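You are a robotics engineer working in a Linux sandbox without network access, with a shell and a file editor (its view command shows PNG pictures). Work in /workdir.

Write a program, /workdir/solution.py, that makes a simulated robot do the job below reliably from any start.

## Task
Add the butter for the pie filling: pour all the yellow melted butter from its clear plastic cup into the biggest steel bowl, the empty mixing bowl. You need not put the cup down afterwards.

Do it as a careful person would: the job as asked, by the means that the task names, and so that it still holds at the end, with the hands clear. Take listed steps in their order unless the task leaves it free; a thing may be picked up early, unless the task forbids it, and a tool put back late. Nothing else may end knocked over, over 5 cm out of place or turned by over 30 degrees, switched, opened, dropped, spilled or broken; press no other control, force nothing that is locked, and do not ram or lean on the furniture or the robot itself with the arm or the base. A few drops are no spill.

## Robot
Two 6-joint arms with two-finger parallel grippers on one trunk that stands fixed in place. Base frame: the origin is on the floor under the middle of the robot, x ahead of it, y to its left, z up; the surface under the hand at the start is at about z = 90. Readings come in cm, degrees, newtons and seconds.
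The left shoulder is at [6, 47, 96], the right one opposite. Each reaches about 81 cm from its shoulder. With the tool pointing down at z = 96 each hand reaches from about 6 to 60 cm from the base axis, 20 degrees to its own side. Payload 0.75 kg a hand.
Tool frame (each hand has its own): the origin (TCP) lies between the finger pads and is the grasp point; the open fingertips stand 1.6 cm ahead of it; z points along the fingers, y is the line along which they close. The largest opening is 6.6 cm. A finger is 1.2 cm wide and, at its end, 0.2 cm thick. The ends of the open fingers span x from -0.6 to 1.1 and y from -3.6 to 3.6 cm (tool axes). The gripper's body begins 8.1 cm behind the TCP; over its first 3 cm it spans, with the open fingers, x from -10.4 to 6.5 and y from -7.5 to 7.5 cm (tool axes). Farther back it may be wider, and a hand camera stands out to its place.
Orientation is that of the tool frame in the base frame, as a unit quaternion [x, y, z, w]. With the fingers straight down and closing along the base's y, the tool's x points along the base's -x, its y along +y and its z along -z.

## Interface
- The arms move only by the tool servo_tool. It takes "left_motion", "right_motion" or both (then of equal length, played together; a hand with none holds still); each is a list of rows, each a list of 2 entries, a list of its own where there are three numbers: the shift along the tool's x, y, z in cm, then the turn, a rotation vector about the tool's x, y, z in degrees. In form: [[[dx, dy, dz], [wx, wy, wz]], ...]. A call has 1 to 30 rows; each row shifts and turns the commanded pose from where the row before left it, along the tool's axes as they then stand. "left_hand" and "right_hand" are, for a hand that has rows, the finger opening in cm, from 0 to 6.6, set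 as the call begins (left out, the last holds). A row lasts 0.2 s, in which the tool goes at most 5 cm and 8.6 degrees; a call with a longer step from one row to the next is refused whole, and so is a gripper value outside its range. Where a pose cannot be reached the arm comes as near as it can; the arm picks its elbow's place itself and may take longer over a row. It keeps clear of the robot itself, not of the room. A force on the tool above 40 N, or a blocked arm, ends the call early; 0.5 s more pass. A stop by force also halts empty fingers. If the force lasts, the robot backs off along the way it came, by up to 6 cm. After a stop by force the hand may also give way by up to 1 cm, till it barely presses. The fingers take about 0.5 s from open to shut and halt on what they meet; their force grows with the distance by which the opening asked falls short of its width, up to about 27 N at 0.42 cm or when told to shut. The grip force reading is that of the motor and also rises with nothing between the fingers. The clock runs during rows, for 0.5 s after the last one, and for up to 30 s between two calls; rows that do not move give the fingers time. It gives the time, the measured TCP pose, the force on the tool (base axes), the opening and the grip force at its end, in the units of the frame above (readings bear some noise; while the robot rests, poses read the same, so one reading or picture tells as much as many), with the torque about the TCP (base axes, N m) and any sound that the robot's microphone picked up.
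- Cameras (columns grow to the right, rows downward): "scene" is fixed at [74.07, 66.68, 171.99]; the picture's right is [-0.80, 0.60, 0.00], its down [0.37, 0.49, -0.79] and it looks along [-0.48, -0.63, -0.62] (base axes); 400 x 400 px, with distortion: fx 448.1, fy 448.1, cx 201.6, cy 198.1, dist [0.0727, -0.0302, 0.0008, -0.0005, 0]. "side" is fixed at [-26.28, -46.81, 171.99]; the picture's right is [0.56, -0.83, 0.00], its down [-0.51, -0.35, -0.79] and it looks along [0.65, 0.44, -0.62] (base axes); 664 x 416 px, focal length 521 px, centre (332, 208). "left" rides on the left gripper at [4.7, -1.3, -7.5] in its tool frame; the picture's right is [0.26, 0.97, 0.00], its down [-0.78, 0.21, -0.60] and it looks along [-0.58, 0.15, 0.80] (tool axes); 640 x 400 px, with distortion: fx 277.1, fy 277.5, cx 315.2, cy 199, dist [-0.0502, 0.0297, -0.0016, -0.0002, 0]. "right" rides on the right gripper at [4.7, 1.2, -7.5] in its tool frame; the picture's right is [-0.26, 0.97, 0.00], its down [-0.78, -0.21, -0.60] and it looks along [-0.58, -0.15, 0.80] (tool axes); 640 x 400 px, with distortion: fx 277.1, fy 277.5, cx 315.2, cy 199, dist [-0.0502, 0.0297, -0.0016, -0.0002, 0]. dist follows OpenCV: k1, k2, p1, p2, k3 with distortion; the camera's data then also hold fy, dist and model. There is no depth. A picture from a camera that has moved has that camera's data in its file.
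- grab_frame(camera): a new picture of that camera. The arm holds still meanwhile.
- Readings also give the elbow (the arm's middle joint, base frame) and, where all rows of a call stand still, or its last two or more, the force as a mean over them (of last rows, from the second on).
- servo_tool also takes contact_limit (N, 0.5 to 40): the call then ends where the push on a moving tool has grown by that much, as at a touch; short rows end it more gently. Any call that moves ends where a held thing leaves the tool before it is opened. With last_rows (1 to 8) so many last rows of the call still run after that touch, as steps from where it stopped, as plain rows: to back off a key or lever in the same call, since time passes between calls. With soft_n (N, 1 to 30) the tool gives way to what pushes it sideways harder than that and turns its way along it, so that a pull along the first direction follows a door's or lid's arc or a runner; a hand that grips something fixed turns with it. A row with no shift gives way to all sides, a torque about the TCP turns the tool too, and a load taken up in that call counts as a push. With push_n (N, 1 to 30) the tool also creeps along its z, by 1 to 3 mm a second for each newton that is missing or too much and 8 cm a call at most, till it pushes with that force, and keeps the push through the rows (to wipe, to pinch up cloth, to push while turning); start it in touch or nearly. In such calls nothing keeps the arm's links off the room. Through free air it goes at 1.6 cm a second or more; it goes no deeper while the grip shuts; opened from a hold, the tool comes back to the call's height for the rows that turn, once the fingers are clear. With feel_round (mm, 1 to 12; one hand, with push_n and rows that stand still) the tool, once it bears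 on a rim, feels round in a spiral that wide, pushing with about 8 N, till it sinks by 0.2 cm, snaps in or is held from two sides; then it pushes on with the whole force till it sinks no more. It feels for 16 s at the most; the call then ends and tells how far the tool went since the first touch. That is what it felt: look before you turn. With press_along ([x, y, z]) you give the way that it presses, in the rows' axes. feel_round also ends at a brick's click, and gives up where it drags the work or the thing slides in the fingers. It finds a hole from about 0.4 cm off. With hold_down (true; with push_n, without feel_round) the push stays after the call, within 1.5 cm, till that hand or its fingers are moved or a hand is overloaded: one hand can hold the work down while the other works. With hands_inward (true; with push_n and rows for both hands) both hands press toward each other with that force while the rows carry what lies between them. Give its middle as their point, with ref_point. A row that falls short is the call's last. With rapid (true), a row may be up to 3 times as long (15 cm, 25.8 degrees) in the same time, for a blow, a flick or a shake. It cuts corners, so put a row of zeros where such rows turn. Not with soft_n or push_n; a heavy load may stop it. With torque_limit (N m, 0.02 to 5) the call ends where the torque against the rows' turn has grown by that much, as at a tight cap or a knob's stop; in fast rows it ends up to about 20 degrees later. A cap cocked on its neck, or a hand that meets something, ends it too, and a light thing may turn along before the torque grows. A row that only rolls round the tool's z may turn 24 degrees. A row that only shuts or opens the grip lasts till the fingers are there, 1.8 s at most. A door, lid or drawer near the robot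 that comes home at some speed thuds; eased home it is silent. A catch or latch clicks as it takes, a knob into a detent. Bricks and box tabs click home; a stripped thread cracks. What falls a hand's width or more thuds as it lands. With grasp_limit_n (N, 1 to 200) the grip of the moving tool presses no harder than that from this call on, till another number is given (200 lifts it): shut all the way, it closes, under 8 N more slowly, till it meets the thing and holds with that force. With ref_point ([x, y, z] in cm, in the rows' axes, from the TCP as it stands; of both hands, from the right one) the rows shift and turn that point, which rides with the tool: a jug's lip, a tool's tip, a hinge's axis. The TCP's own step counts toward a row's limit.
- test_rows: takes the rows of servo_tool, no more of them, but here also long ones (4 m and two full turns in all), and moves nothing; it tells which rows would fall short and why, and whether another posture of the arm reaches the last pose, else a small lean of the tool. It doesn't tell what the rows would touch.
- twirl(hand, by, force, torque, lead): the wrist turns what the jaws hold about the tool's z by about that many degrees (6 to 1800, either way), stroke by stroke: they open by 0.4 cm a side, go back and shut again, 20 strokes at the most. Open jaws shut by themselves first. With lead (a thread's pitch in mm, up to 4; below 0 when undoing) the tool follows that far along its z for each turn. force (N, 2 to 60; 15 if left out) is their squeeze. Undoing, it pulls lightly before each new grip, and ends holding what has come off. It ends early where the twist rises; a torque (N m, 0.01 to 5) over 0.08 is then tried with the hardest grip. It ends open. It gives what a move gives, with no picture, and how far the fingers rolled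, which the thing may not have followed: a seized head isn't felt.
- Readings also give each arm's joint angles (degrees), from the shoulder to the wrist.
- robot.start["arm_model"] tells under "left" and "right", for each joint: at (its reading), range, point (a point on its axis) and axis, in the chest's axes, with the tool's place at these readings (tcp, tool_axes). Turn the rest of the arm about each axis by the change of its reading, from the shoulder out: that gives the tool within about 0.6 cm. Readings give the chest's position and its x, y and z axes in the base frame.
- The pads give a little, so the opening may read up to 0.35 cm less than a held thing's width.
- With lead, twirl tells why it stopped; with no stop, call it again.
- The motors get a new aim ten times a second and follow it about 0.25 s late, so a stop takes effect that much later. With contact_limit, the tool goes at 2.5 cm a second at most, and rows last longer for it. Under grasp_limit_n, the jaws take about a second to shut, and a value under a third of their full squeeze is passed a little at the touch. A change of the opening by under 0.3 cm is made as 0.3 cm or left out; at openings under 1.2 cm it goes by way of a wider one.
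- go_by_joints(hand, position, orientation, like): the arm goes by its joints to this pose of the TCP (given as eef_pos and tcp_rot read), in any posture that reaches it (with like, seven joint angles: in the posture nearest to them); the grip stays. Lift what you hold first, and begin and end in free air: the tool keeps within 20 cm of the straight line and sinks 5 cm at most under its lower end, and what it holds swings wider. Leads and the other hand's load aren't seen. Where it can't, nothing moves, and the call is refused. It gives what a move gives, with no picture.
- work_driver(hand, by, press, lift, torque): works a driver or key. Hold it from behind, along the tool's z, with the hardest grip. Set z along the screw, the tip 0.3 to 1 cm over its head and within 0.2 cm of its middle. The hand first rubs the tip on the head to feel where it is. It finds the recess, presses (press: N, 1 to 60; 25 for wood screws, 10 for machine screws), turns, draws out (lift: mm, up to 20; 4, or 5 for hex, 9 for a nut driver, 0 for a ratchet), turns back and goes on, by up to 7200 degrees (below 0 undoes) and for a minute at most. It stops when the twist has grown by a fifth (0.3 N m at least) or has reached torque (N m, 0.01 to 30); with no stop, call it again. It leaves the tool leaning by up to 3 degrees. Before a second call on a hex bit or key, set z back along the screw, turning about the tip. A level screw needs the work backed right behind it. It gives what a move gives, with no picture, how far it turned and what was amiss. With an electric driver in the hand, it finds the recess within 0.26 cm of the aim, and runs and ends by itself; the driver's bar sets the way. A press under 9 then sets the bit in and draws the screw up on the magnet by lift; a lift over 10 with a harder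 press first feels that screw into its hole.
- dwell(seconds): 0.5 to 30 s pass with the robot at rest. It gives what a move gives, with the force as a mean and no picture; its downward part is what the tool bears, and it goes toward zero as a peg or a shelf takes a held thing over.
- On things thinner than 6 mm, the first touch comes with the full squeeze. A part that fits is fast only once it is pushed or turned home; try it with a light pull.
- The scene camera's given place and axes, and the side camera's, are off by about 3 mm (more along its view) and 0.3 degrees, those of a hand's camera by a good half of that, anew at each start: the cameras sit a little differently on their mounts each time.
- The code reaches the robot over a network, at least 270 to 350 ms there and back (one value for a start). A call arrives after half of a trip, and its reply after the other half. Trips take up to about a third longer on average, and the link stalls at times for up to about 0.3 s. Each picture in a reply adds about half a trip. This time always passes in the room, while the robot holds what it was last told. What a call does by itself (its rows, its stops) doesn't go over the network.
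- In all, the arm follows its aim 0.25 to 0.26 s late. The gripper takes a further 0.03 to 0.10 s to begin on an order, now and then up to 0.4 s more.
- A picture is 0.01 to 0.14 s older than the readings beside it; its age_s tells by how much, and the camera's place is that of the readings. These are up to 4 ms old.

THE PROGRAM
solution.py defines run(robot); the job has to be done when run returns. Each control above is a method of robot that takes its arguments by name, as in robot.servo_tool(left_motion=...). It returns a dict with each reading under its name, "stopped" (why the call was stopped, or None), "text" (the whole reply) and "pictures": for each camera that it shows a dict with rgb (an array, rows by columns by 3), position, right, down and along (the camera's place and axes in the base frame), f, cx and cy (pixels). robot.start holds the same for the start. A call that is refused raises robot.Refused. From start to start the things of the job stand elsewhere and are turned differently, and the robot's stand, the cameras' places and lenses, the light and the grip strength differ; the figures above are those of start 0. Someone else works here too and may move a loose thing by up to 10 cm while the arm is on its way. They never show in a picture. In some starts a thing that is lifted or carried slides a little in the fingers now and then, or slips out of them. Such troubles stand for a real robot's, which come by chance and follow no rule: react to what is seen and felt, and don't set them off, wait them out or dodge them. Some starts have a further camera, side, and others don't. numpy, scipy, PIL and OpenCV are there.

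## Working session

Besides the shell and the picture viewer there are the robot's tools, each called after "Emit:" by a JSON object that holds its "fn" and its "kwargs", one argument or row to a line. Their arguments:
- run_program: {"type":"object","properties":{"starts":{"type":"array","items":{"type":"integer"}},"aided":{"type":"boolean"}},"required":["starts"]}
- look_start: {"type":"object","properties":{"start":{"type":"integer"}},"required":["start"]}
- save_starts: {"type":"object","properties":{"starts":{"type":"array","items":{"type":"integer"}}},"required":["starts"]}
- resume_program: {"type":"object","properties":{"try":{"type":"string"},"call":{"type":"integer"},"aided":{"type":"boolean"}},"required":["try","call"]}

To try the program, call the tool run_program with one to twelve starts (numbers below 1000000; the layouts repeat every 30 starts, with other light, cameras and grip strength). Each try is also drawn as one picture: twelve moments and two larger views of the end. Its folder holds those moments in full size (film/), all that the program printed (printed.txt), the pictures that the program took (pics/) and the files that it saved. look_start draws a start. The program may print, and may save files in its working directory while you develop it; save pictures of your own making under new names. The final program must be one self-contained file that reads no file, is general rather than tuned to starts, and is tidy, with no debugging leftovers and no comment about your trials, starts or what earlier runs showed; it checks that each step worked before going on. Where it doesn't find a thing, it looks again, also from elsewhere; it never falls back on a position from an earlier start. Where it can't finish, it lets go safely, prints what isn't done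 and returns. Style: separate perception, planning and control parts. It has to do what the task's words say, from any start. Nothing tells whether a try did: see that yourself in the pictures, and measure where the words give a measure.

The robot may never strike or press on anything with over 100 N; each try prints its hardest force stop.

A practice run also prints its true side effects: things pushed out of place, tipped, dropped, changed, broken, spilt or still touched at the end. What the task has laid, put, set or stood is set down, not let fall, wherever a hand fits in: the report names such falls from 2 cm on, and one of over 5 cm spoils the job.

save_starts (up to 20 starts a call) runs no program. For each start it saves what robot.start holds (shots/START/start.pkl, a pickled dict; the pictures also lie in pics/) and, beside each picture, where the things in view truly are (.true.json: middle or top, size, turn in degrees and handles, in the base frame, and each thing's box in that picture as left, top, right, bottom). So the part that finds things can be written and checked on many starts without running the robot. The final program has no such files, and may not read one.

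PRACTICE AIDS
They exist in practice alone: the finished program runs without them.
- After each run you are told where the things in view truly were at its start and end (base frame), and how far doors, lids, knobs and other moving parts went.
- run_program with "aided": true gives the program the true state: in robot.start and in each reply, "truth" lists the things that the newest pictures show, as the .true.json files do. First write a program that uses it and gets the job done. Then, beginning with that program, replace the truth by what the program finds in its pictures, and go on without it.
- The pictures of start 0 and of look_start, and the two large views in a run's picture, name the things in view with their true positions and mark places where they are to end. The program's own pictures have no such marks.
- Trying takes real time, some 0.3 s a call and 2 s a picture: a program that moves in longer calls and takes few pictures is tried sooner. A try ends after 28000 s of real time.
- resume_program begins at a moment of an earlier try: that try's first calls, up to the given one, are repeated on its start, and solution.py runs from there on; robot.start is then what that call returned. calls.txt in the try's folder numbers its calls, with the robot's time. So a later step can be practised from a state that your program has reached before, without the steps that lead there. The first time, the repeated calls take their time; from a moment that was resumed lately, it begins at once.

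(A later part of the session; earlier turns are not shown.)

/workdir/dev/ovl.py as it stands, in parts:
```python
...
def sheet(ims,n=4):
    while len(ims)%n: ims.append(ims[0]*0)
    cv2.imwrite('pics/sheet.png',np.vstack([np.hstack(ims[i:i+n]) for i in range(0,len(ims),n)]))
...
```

Emit:
{"fn": "run_program", "kwargs": {
  "starts": [162,163,164,165,166,167,168,169,600002,600004,600010,600019],
  "aided": false
}}

```text
start 162: the program ran to its end; ended at 85 s after 45 calls; force stops 0; side effects: none; picture: runs/018_start162/film.png
truly, at the start (base frame, cm): butter cup middle [44.0, -27.3, 93.8], turned 31.0 degrees; mixing bowl middle [44.0, 0.5, 95.5], turned 174.0 degrees
truly, at the end (base frame, cm): butter cup middle [45.3, -26.9, 93.8], turned 16.0 degrees; mixing bowl middle [44.0, 0.5, 95.5], turned 174.0 degrees
Done: the butter is in the mixing bowl, and the empty cup is back on the table.

start 163: the program ran to its end; ended at 79 s after 45 calls; force stops 0; side effects: none; picture: runs/018_start163/film.png
truly, at the start (base frame, cm): butter cup middle [45.2, -22.1, 93.8], turned 111.0 degrees; mixing bowl middle [38.8, 4.4, 95.5], turned -163.0 degrees
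truly, at the end (base frame, cm): butter cup middle [45.5, -22.1, 93.8], turned 106.0 degrees; mixing bowl middle [38.8, 4.4, 95.5], turned -163.0 degrees; non-slip mat middle [78.6, -21.5, 90.1], turned -89.0 degrees
Done: the butter is in the mixing bowl, and the empty cup is back on the table.

start 164: the program ran to its end; ended at 84 s after 45 calls; force stops 0; side effects: none; picture: runs/018_start164/film.png
truly, at the start (base frame, cm): butter cup middle [34.9, -37.2, 93.8], turned 46.0 degrees; mixing bowl middle [38.9, 6.2, 95.5], turned -112.0 degrees
truly, at the end (base frame, cm): butter cup middle [35.3, -36.9, 93.8], turned 38.0 degrees; mixing bowl middle [38.9, 6.2, 95.5], turned -112.0 degrees
Done: the butter is in the mixing bowl, and the empty cup is back on the table.

start 165: the program ran to its end; ended at 80 s after 45 calls; force stops 0; side effects: none; picture: runs/018_start165/film.png
truly, at the start (base frame, cm): butter cup middle [51.1, -24.2, 93.8], turned -163.0 degrees; mixing bowl middle [48.0, 0.0, 95.5], turned -90.0 degrees
truly, at the end (base frame, cm): butter cup middle [51.9, -23.6, 93.8], turned -174.0 degrees; mixing bowl middle [48.0, 0.0, 95.5], turned -90.0 degrees; non-slip mat middle [83.6, -26.5, 90.1], turned -89.0 degrees
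Done: the butter is in the mixing bowl, and the empty cup is back on the table.

start 166: the program ran to its end; ended at 82 s after 45 calls; force stops 0; side effects: none; picture: runs/018_start166/film.png
truly, at the start (base frame, cm): butter cup middle [45.6, -31.8, 93.8], turned -170.0 degrees; mixing bowl middle [38.8, -1.1, 95.5], turned -6.0 degrees
truly, at the end (base frame, cm): butter cup middle [45.8, -31.8, 93.8], turned -170.0 degrees; mixing bowl middle [38.8, -1.1, 95.5], turned -6.0 degrees
Done: the butter is in the mixing bowl, and the empty cup is back on the table.

start 167: the program ran to its end; ended at 81 s after 45 calls; force stops 0; side effects: none; picture: runs/018_start167/film.png
truly, at the start (base frame, cm): butter cup middle [38.8, -30.8, 93.8], turned -109.0 degrees; mixing bowl middle [40.4, -0.6, 95.5], turned -94.0 degrees
truly, at the end (base frame, cm): butter cup middle [39.2, -30.4, 93.8], turned -111.0 degrees; mixing bowl middle [40.4, -0.6, 95.5], turned -94.0 degrees
Done: the butter is in the mixing bowl, and the empty cup is back on the table.

start 168: the program ran to its end; ended at 80 s after 45 calls; force stops 0; side effects: none; picture: runs/018_start168/film.png
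truly, at the start (base frame, cm): butter cup middle [46.9, -27.6, 93.8], turned 161.0 degrees; mixing bowl middle [41.4, 4.7, 95.5], turned 87.0 degrees
truly, at the end (base frame, cm): butter cup middle [47.2, -27.1, 93.8], turned 159.0 degrees; mixing bowl middle [41.4, 4.7, 95.5], turned 87.0 degrees; non-slip mat middle [78.6, -21.5, 90.1], turned -89.0 degrees
Done: the butter is in the mixing bowl, and the empty cup is back on the table.

start 169: the program ran to its end; ended at 83 s after 45 calls; force stops 0; side effects: none; picture: runs/018_start169/film.png
truly, at the start (base frame, cm): butter cup middle [45.1, -29.1, 93.8], turned 98.0 degrees; mixing bowl middle [40.8, 11.2, 95.5], turned 80.0 degrees
truly, at the end (base frame, cm): butter cup middle [46.1, -28.9, 93.8], turned 86.0 degrees; mixing bowl middle [40.8, 11.2, 95.5], turned 80.0 degrees; sugar cup middle [74.0, -55.2, 93.8], turned -90.0 degrees
Done: the butter is in the mixing bowl, and the empty cup is back on the table.

start 600002: the program ran to its end; ended at 82 s after 45 calls; force stops 0; side effects: none; picture: runs/018_start600002/film.png
truly, at the start (base frame, cm): butter cup middle [40.6, -17.0, 93.8], turned 65.0 degrees; mixing bowl middle [38.0, 8.8, 95.5], turned 4.0 degrees
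truly, at the end (base frame, cm): butter cup middle [40.9, -16.7, 93.8], turned 60.0 degrees; mixing bowl middle [38.0, 8.8, 95.5], turned 4.0 degrees
Done: the butter is in the mixing bowl, and the empty cup is back on the table.

start 600004: the program ran to its end; ended at 81 s after 45 calls; force stops 0; side effects: none; picture: runs/018_start600004/film.png
truly, at the start (base frame, cm): butter cup middle [33.1, -18.4, 93.8], turned 162.0 degrees; mixing bowl middle [38.9, 6.6, 95.5], turned 100.0 degrees
truly, at the end (base frame, cm): butter cup middle [33.5, -18.0, 93.8], turned 161.0 degrees; mixing bowl middle [38.9, 6.6, 95.5], turned 100.0 degrees
Done: the butter is in the mixing bowl, and the empty cup is back on the table.

start 600010: the program ran to its end; ended at 86 s after 45 calls; force stops 0; side effects: none; picture: runs/018_start600010/film.png
truly, at the start (base frame, cm): butter cup middle [50.1, -26.9, 93.8], turned 134.0 degrees; mixing bowl middle [43.1, 8.2, 95.5], turned -12.0 degrees
truly, at the end (base frame, cm): butter cup middle [50.6, -26.9, 93.8], turned 130.0 degrees; mixing bowl middle [43.1, 8.2, 95.5], turned -12.0 degrees
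Done: the butter is in the mixing bowl, and the empty cup is back on the table.

start 600019: the program ran to its end; ended at 84 s after 45 calls; force stops 0; side effects: none; picture: runs/018_start600019/film.png
truly, at the start (base frame, cm): butter cup middle [45.1, -29.1, 93.8], turned 98.0 degrees; mixing bowl middle [40.8, 11.2, 95.5], turned 80.0 degrees
truly, at the end (base frame, cm): butter cup middle [45.7, -29.1, 93.8], turned 86.0 degrees; mixing bowl middle [40.8, 11.2, 95.5], turned 80.0 degrees; sugar cup middle [74.0, -55.2, 93.8], turned -90.0 degrees
Done: the butter is in the mixing bowl, and the empty cup is back on the table.
```

```bash
cd /workdir && cat > dev/ends.py <<'EOF'
import sys,glob,numpy as np,cv2
ims=[]
for run in sys.argv[1:]:
    a=cv2.imread(sorted(glob.glob(f'runs/{run}/pics/*_right.png'))[-1])[0:200,220:420]
    b=cv2.imread(sorted(glob.glob(f'runs/{run}/pics/*_scene.png'))[-1])[140:340,50:320]
    im=np.hstack([a,b]); cv2.putText(im,run[4:],(5,195),0,.55,(0,0,255),2); ims.append(im)
n=3
while len(ims)%n: ims.append(ims[0]*0)
cv2.imwrite('pics/sheet.png',np.vstack([np.hstack(ims[i:i+n]) for i in range(0,len(ims),n)]))
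EOF
python dev/ends.py $(ls runs | grep ^017); cp pics/sheet.png pics/ends17.png; python dev/ends.py $(ls runs | grep ^018); cp pics/sheet.png pics/ends18.png
```

```text
(no output)
```

View /workdir/pics/ends17.png

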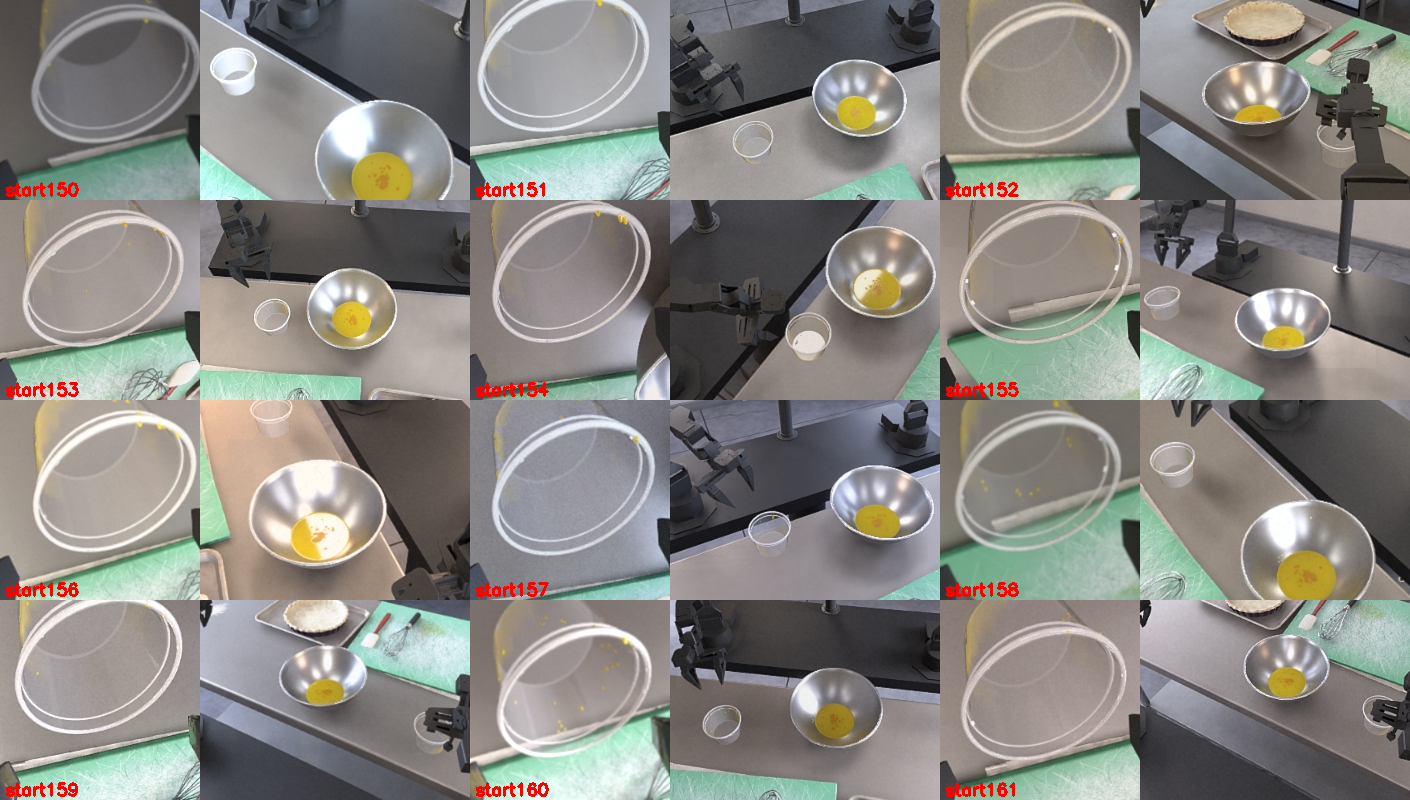

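View /workdir/pics/ends18.png

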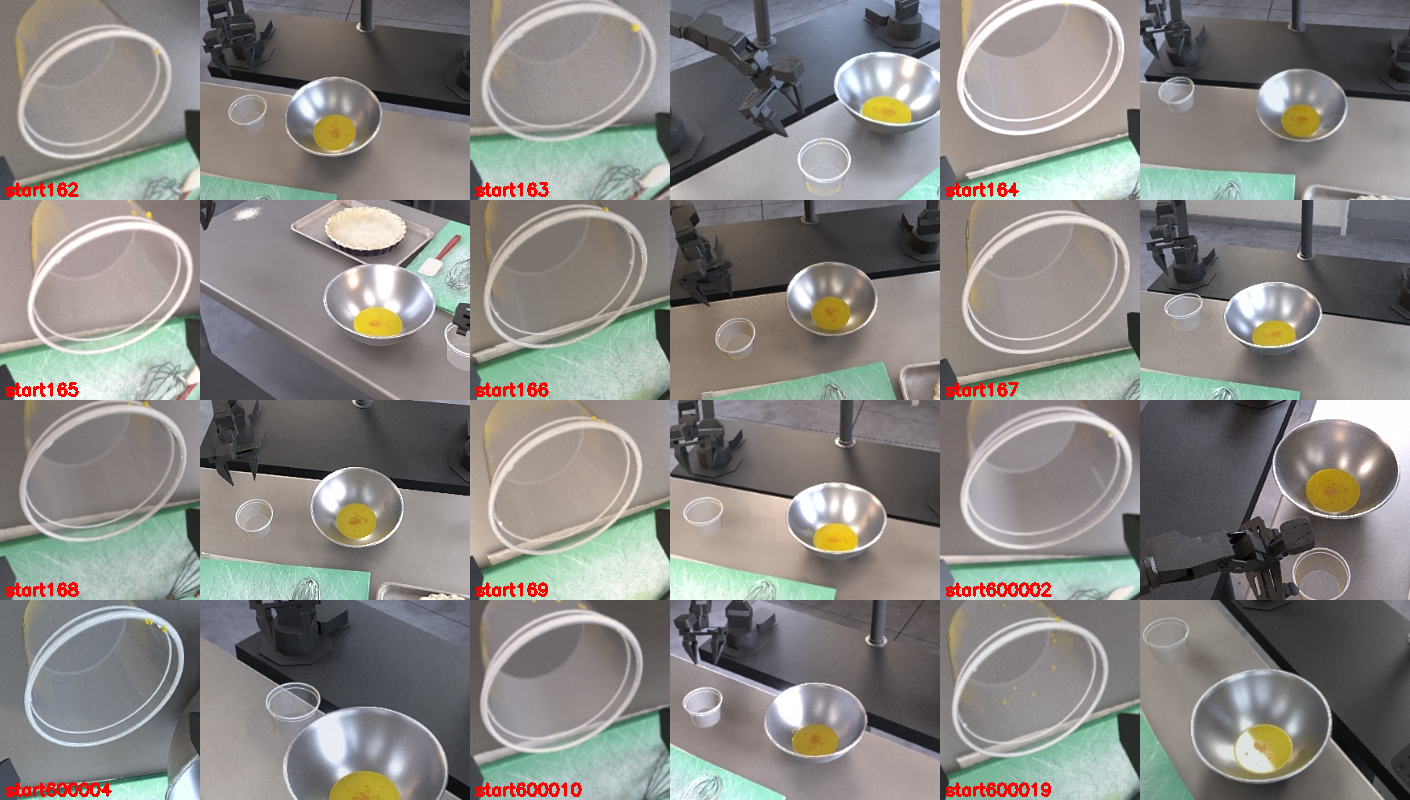

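Emit:
{"fn": "run_program", "kwargs": {
  "starts": [20,21,22,23,24,25,26,27,28,29],
  "aided": false
}}

```text
start 20: the program ran to its end; ended at 80 s after 45 calls; force stops 0; side effects: none; picture: runs/019_start20/film.png
truly, at the start (base frame, cm): butter cup middle [48.3, -24.7, 93.8], turned 61.0 degrees; mixing bowl middle [39.0, 1.3, 95.5], turned 6.0 degrees
truly, at the end (base frame, cm): butter cup middle [49.8, -24.6, 93.8], turned 46.0 degrees; mixing bowl middle [39.0, 1.3, 95.5], turned 6.0 degrees; non-slip mat middle [78.6, -21.5, 90.1], turned -89.0 degrees
Done: the butter is in the mixing bowl, and the empty cup is back on the table.

start 21: the program ran to its end; ended at 84 s after 45 calls; force stops 0; side effects: none; picture: runs/019_start21/film.png
truly, at the start (base frame, cm): butter cup middle [43.4, -34.9, 93.8], turned -105.0 degrees; mixing bowl middle [43.4, -0.2, 95.5], turned 103.0 degrees
truly, at the end (base frame, cm): butter cup middle [44.0, -34.4, 93.8], turned -120.0 degrees; mixing bowl middle [43.4, -0.2, 95.5], turned 103.0 degrees
Done: the butter is in the mixing bowl, and the empty cup is back on the table.

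start 22: the program ran to its end; ended at 84 s after 45 calls; force stops 0; side effects: none; picture: runs/019_start22/film.png
truly, at the start (base frame, cm): butter cup middle [34.3, -30.6, 93.8], turned 174.0 degrees; mixing bowl middle [39.2, -5.2, 95.5], turned -99.0 degrees
truly, at the end (base frame, cm): butter cup middle [34.6, -30.2, 93.8], turned 176.0 degrees; mixing bowl middle [39.2, -5.2, 95.5], turned -99.0 degrees
Done: the butter is in the mixing bowl, and the empty cup is back on the table.

start 23: the program ran to its end; ended at 85 s after 45 calls; force stops 0; side effects: none; picture: runs/019_start23/film.png
truly, at the start (base frame, cm): butter cup middle [41.2, -27.5, 93.8], turned 122.0 degrees; mixing bowl middle [42.2, -3.8, 95.5], turned -179.0 degrees
truly, at the end (base frame, cm): butter cup middle [42.8, -27.3, 93.8], turned 102.0 degrees; mixing bowl middle [42.2, -3.8, 95.5], turned -179.0 degrees
Done: the butter is in the mixing bowl, and the empty cup is back on the table.

start 24: the program ran to its end; ended at 83 s after 45 calls; force stops 0; side effects: none; picture: runs/019_start24/film.png
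truly, at the start (base frame, cm): butter cup middle [42.5, -21.7, 93.8], turned 4.0 degrees; mixing bowl middle [39.7, 9.8, 95.5], turned -107.0 degrees
truly, at the end (base frame, cm): butter cup middle [42.8, -21.5, 93.8], turned 1.0 degrees; mixing bowl middle [39.7, 9.8, 95.5], turned -107.0 degrees
Done: the butter is in the mixing bowl, and the empty cup is back on the table.

start 25: the program ran to its end; ended at 84 s after 45 calls; force stops 0; side effects: none; picture: runs/019_start25/film.png
truly, at the start (base frame, cm): butter cup middle [51.7, -31.8, 93.8], turned 86.0 degrees; mixing bowl middle [42.6, -3.5, 95.5], turned -98.0 degrees
truly, at the end (base frame, cm): butter cup middle [52.0, -31.9, 93.8], turned 83.0 degrees; mixing bowl middle [42.6, -3.5, 95.5], turned -98.0 degrees; non-slip mat middle [83.6, -26.5, 90.1], turned -89.0 degrees
Done: the butter is in the mixing bowl, and the empty cup is back on the table.

start 26: the program ran to its end; ended at 135 s after 77 calls; force stops 0; side effects: none; picture: runs/019_start26/film.png
truly, at the start (base frame, cm): butter cup middle [49.2, -34.1, 93.8], turned -117.0 degrees; mixing bowl middle [39.4, -2.9, 95.5], turned 0.0 degrees
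truly, at the end (base frame, cm): butter cup middle [50.0, -33.6, 93.8], turned -119.0 degrees; mixing bowl middle [39.4, -2.9, 95.5], turned 0.0 degrees; sugar cup middle [74.0, -60.2, 93.8], turned -90.0 degrees; non-slip mat middle [78.6, -21.5, 90.1], turned -89.0 degrees
Beginning again: the cup has slid in the fingers.
Done: the butter is in the mixing bowl, and the empty cup is back on the table.

start 27: the program ran to its end; ended at 84 s after 45 calls; force stops 0; side effects: none; picture: runs/019_start27/film.png
truly, at the start (base frame, cm): butter cup middle [46.7, -38.0, 93.8], turned 122.0 degrees; mixing bowl middle [42.4, 1.1, 95.5], turned -9.0 degrees
truly, at the end (base frame, cm): butter cup middle [48.3, -38.2, 93.8], turned 103.0 degrees; mixing bowl middle [42.4, 1.1, 95.5], turned -9.0 degrees
Done: the butter is in the mixing bowl, and the empty cup is back on the table.

start 28: the program ran to its end; ended at 86 s after 45 calls; force stops 0; side effects: none; picture: runs/019_start28/film.png
truly, at the start (base frame, cm): butter cup middle [40.4, -27.0, 93.8], turned 70.0 degrees; mixing bowl middle [40.7, 6.2, 95.5], turned -174.0 degrees
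truly, at the end (base frame, cm): butter cup middle [40.5, -26.9, 93.8], turned 68.0 degrees; mixing bowl middle [40.7, 6.2, 95.5], turned -174.0 degrees
Done: the butter is in the mixing bowl, and the empty cup is back on the table.

start 29: the program ran to its end; ended at 82 s after 45 calls; force stops 0; side effects: none; picture: runs/019_start29/film.png
truly, at the start (base frame, cm): butter cup middle [55.1, -25.4, 93.8], turned 95.0 degrees; mixing bowl middle [47.0, 3.8, 95.5], turned 5.0 degrees
truly, at the end (base frame, cm): butter cup middle [55.4, -25.4, 93.8], turned 93.0 degrees; mixing bowl middle [47.0, 3.8, 95.5], turned 5.0 degrees; non-slip mat middle [83.6, -26.5, 90.1], turned -89.0 degrees; cutting board middle [88.3, -23.6, 90.8], turned -88.0 degrees
Done: the butter is in the mixing bowl, and the empty cup is back on the table.
```

```bash
cd /workdir && python dev/ends.py $(ls runs | grep ^019); cp pics/sheet.png pics/ends19.png; cmp solution.py runs/019_start26/solution.py && echo same; ls runs/019_start26/pics | grep right.png; cut -c1-150 runs/019_start26/calls.txt | sed -n 1,40p
python - <<'EOF'
import glob,cv2,numpy as np
fs=sorted(glob.glob('/workdir/runs/019_start26/pics/*_right.png'))[3:7]
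ims=[]
for f in fs:
    im=cv2.imread(f); cv2.putText(im,f.split('/')[-1],(5,390),0,.7,(0,0,255),2); ims.append(im)
cv2.imwrite('/workdir/pics/slide26.png',np.vstack([np.hstack(ims[:2]),np.hstack(ims[2:4])]))
EOF
```

```text
same
000_right.png
004_right.png
007_right.png
016_right.png
022_right.png
026_right.png
032_right.png
042_right.png
045_right.png
054_right.png
060_right.png
064_right.png
079_right.png
087_right.png
1 0.2 s grab_frame
2 0.7 s grab_frame
3 3.8 s servo_tool
4 4.1 s grab_frame
5 7.4 s servo_tool
6 7.8 s grab_frame
7 10.2 s servo_tool
8 11.7 s servo_tool
9 12.0 s grab_frame
10 12.5 s grab_frame
11 14.5 s servo_tool
12 17.2 s servo_tool
13 19.6 s servo_tool
14 20.0 s grab_frame
15 20.8 s grab_frame
16 21.3 s grab_frame
17 24.3 s servo_tool
18 28.6 s servo_tool
19 28.9 s grab_frame
20 29.7 s grab_frame
21 30.2 s grab_frame
22 33.7 s servo_tool
23 34.0 s grab_frame
24 37.1 s servo_tool
25 37.4 s grab_frame
26 37.9 s grab_frame
27 41.8 s servo_tool
28 42.1 s grab_frame
29 46.0 s servo_tool
30 47.7 s servo_tool
31 50.3 s servo_tool
32 52.5 s servo_tool
33 52.8 s grab_frame
34 53.3 s grab_frame
35 55.8 s servo_tool
36 56.1 s grab_frame
37 59.2 s servo_tool
38 59.5 s grab_frame
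39 62.2 s servo_tool
40 63.6 s servo_tool
```

View /workdir/pics/ends19.png

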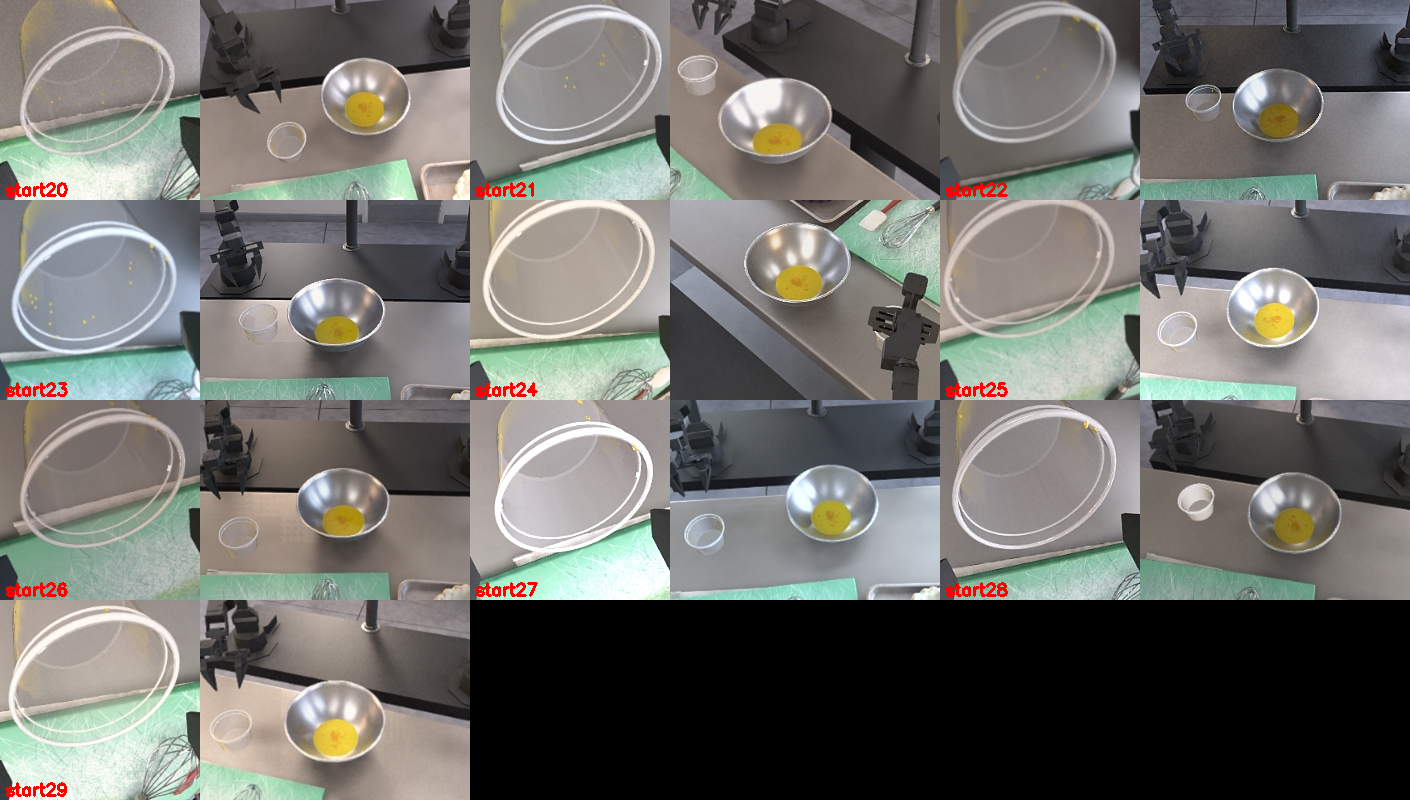

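View /workdir/pics/slide26.png

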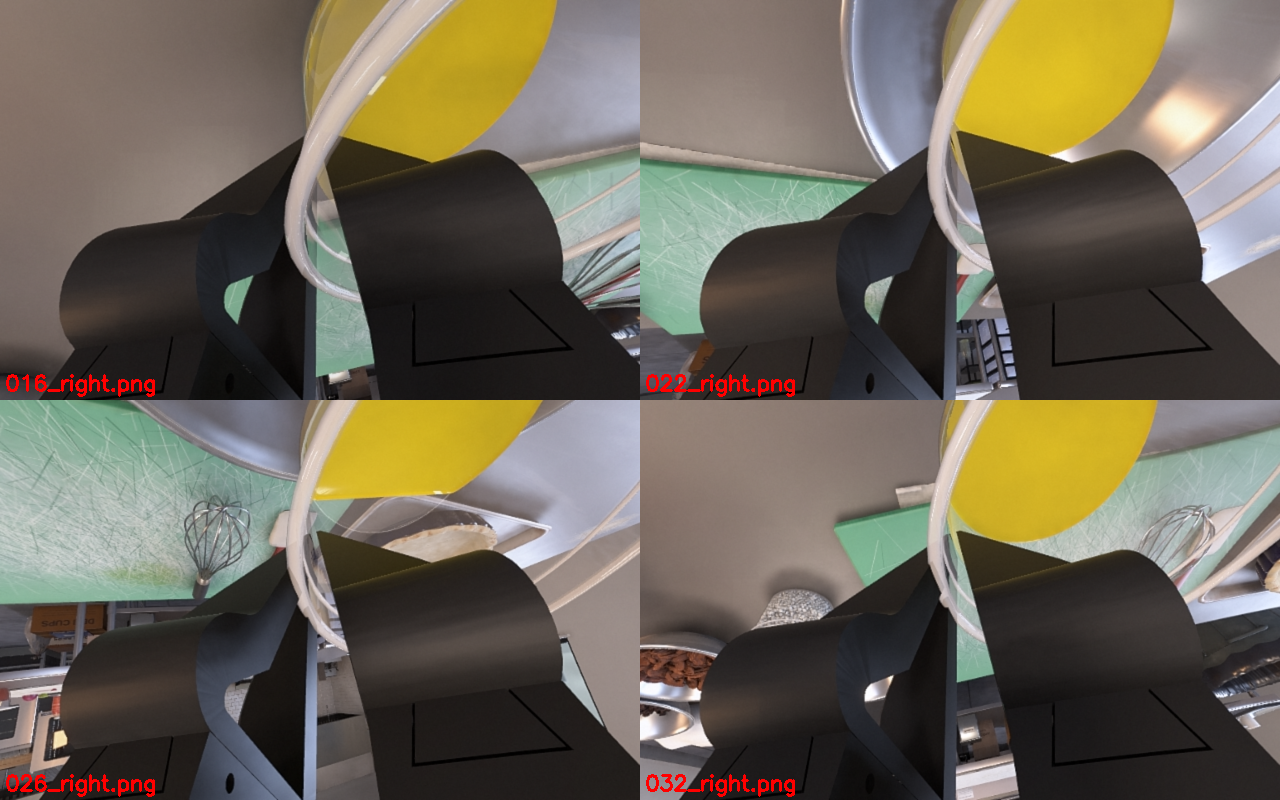

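View /workdir/runs/019_start26/film.png

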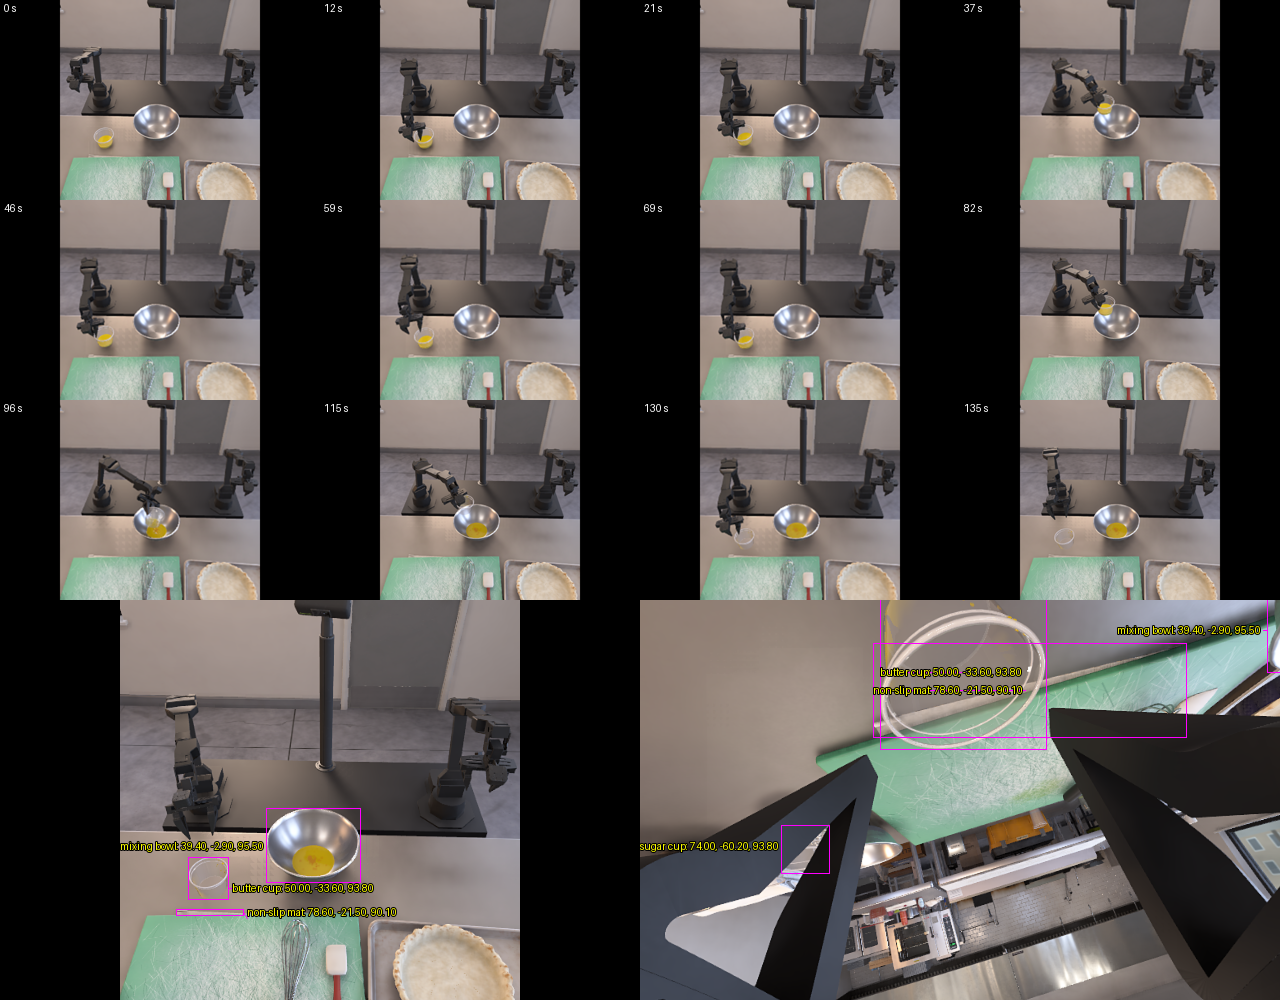

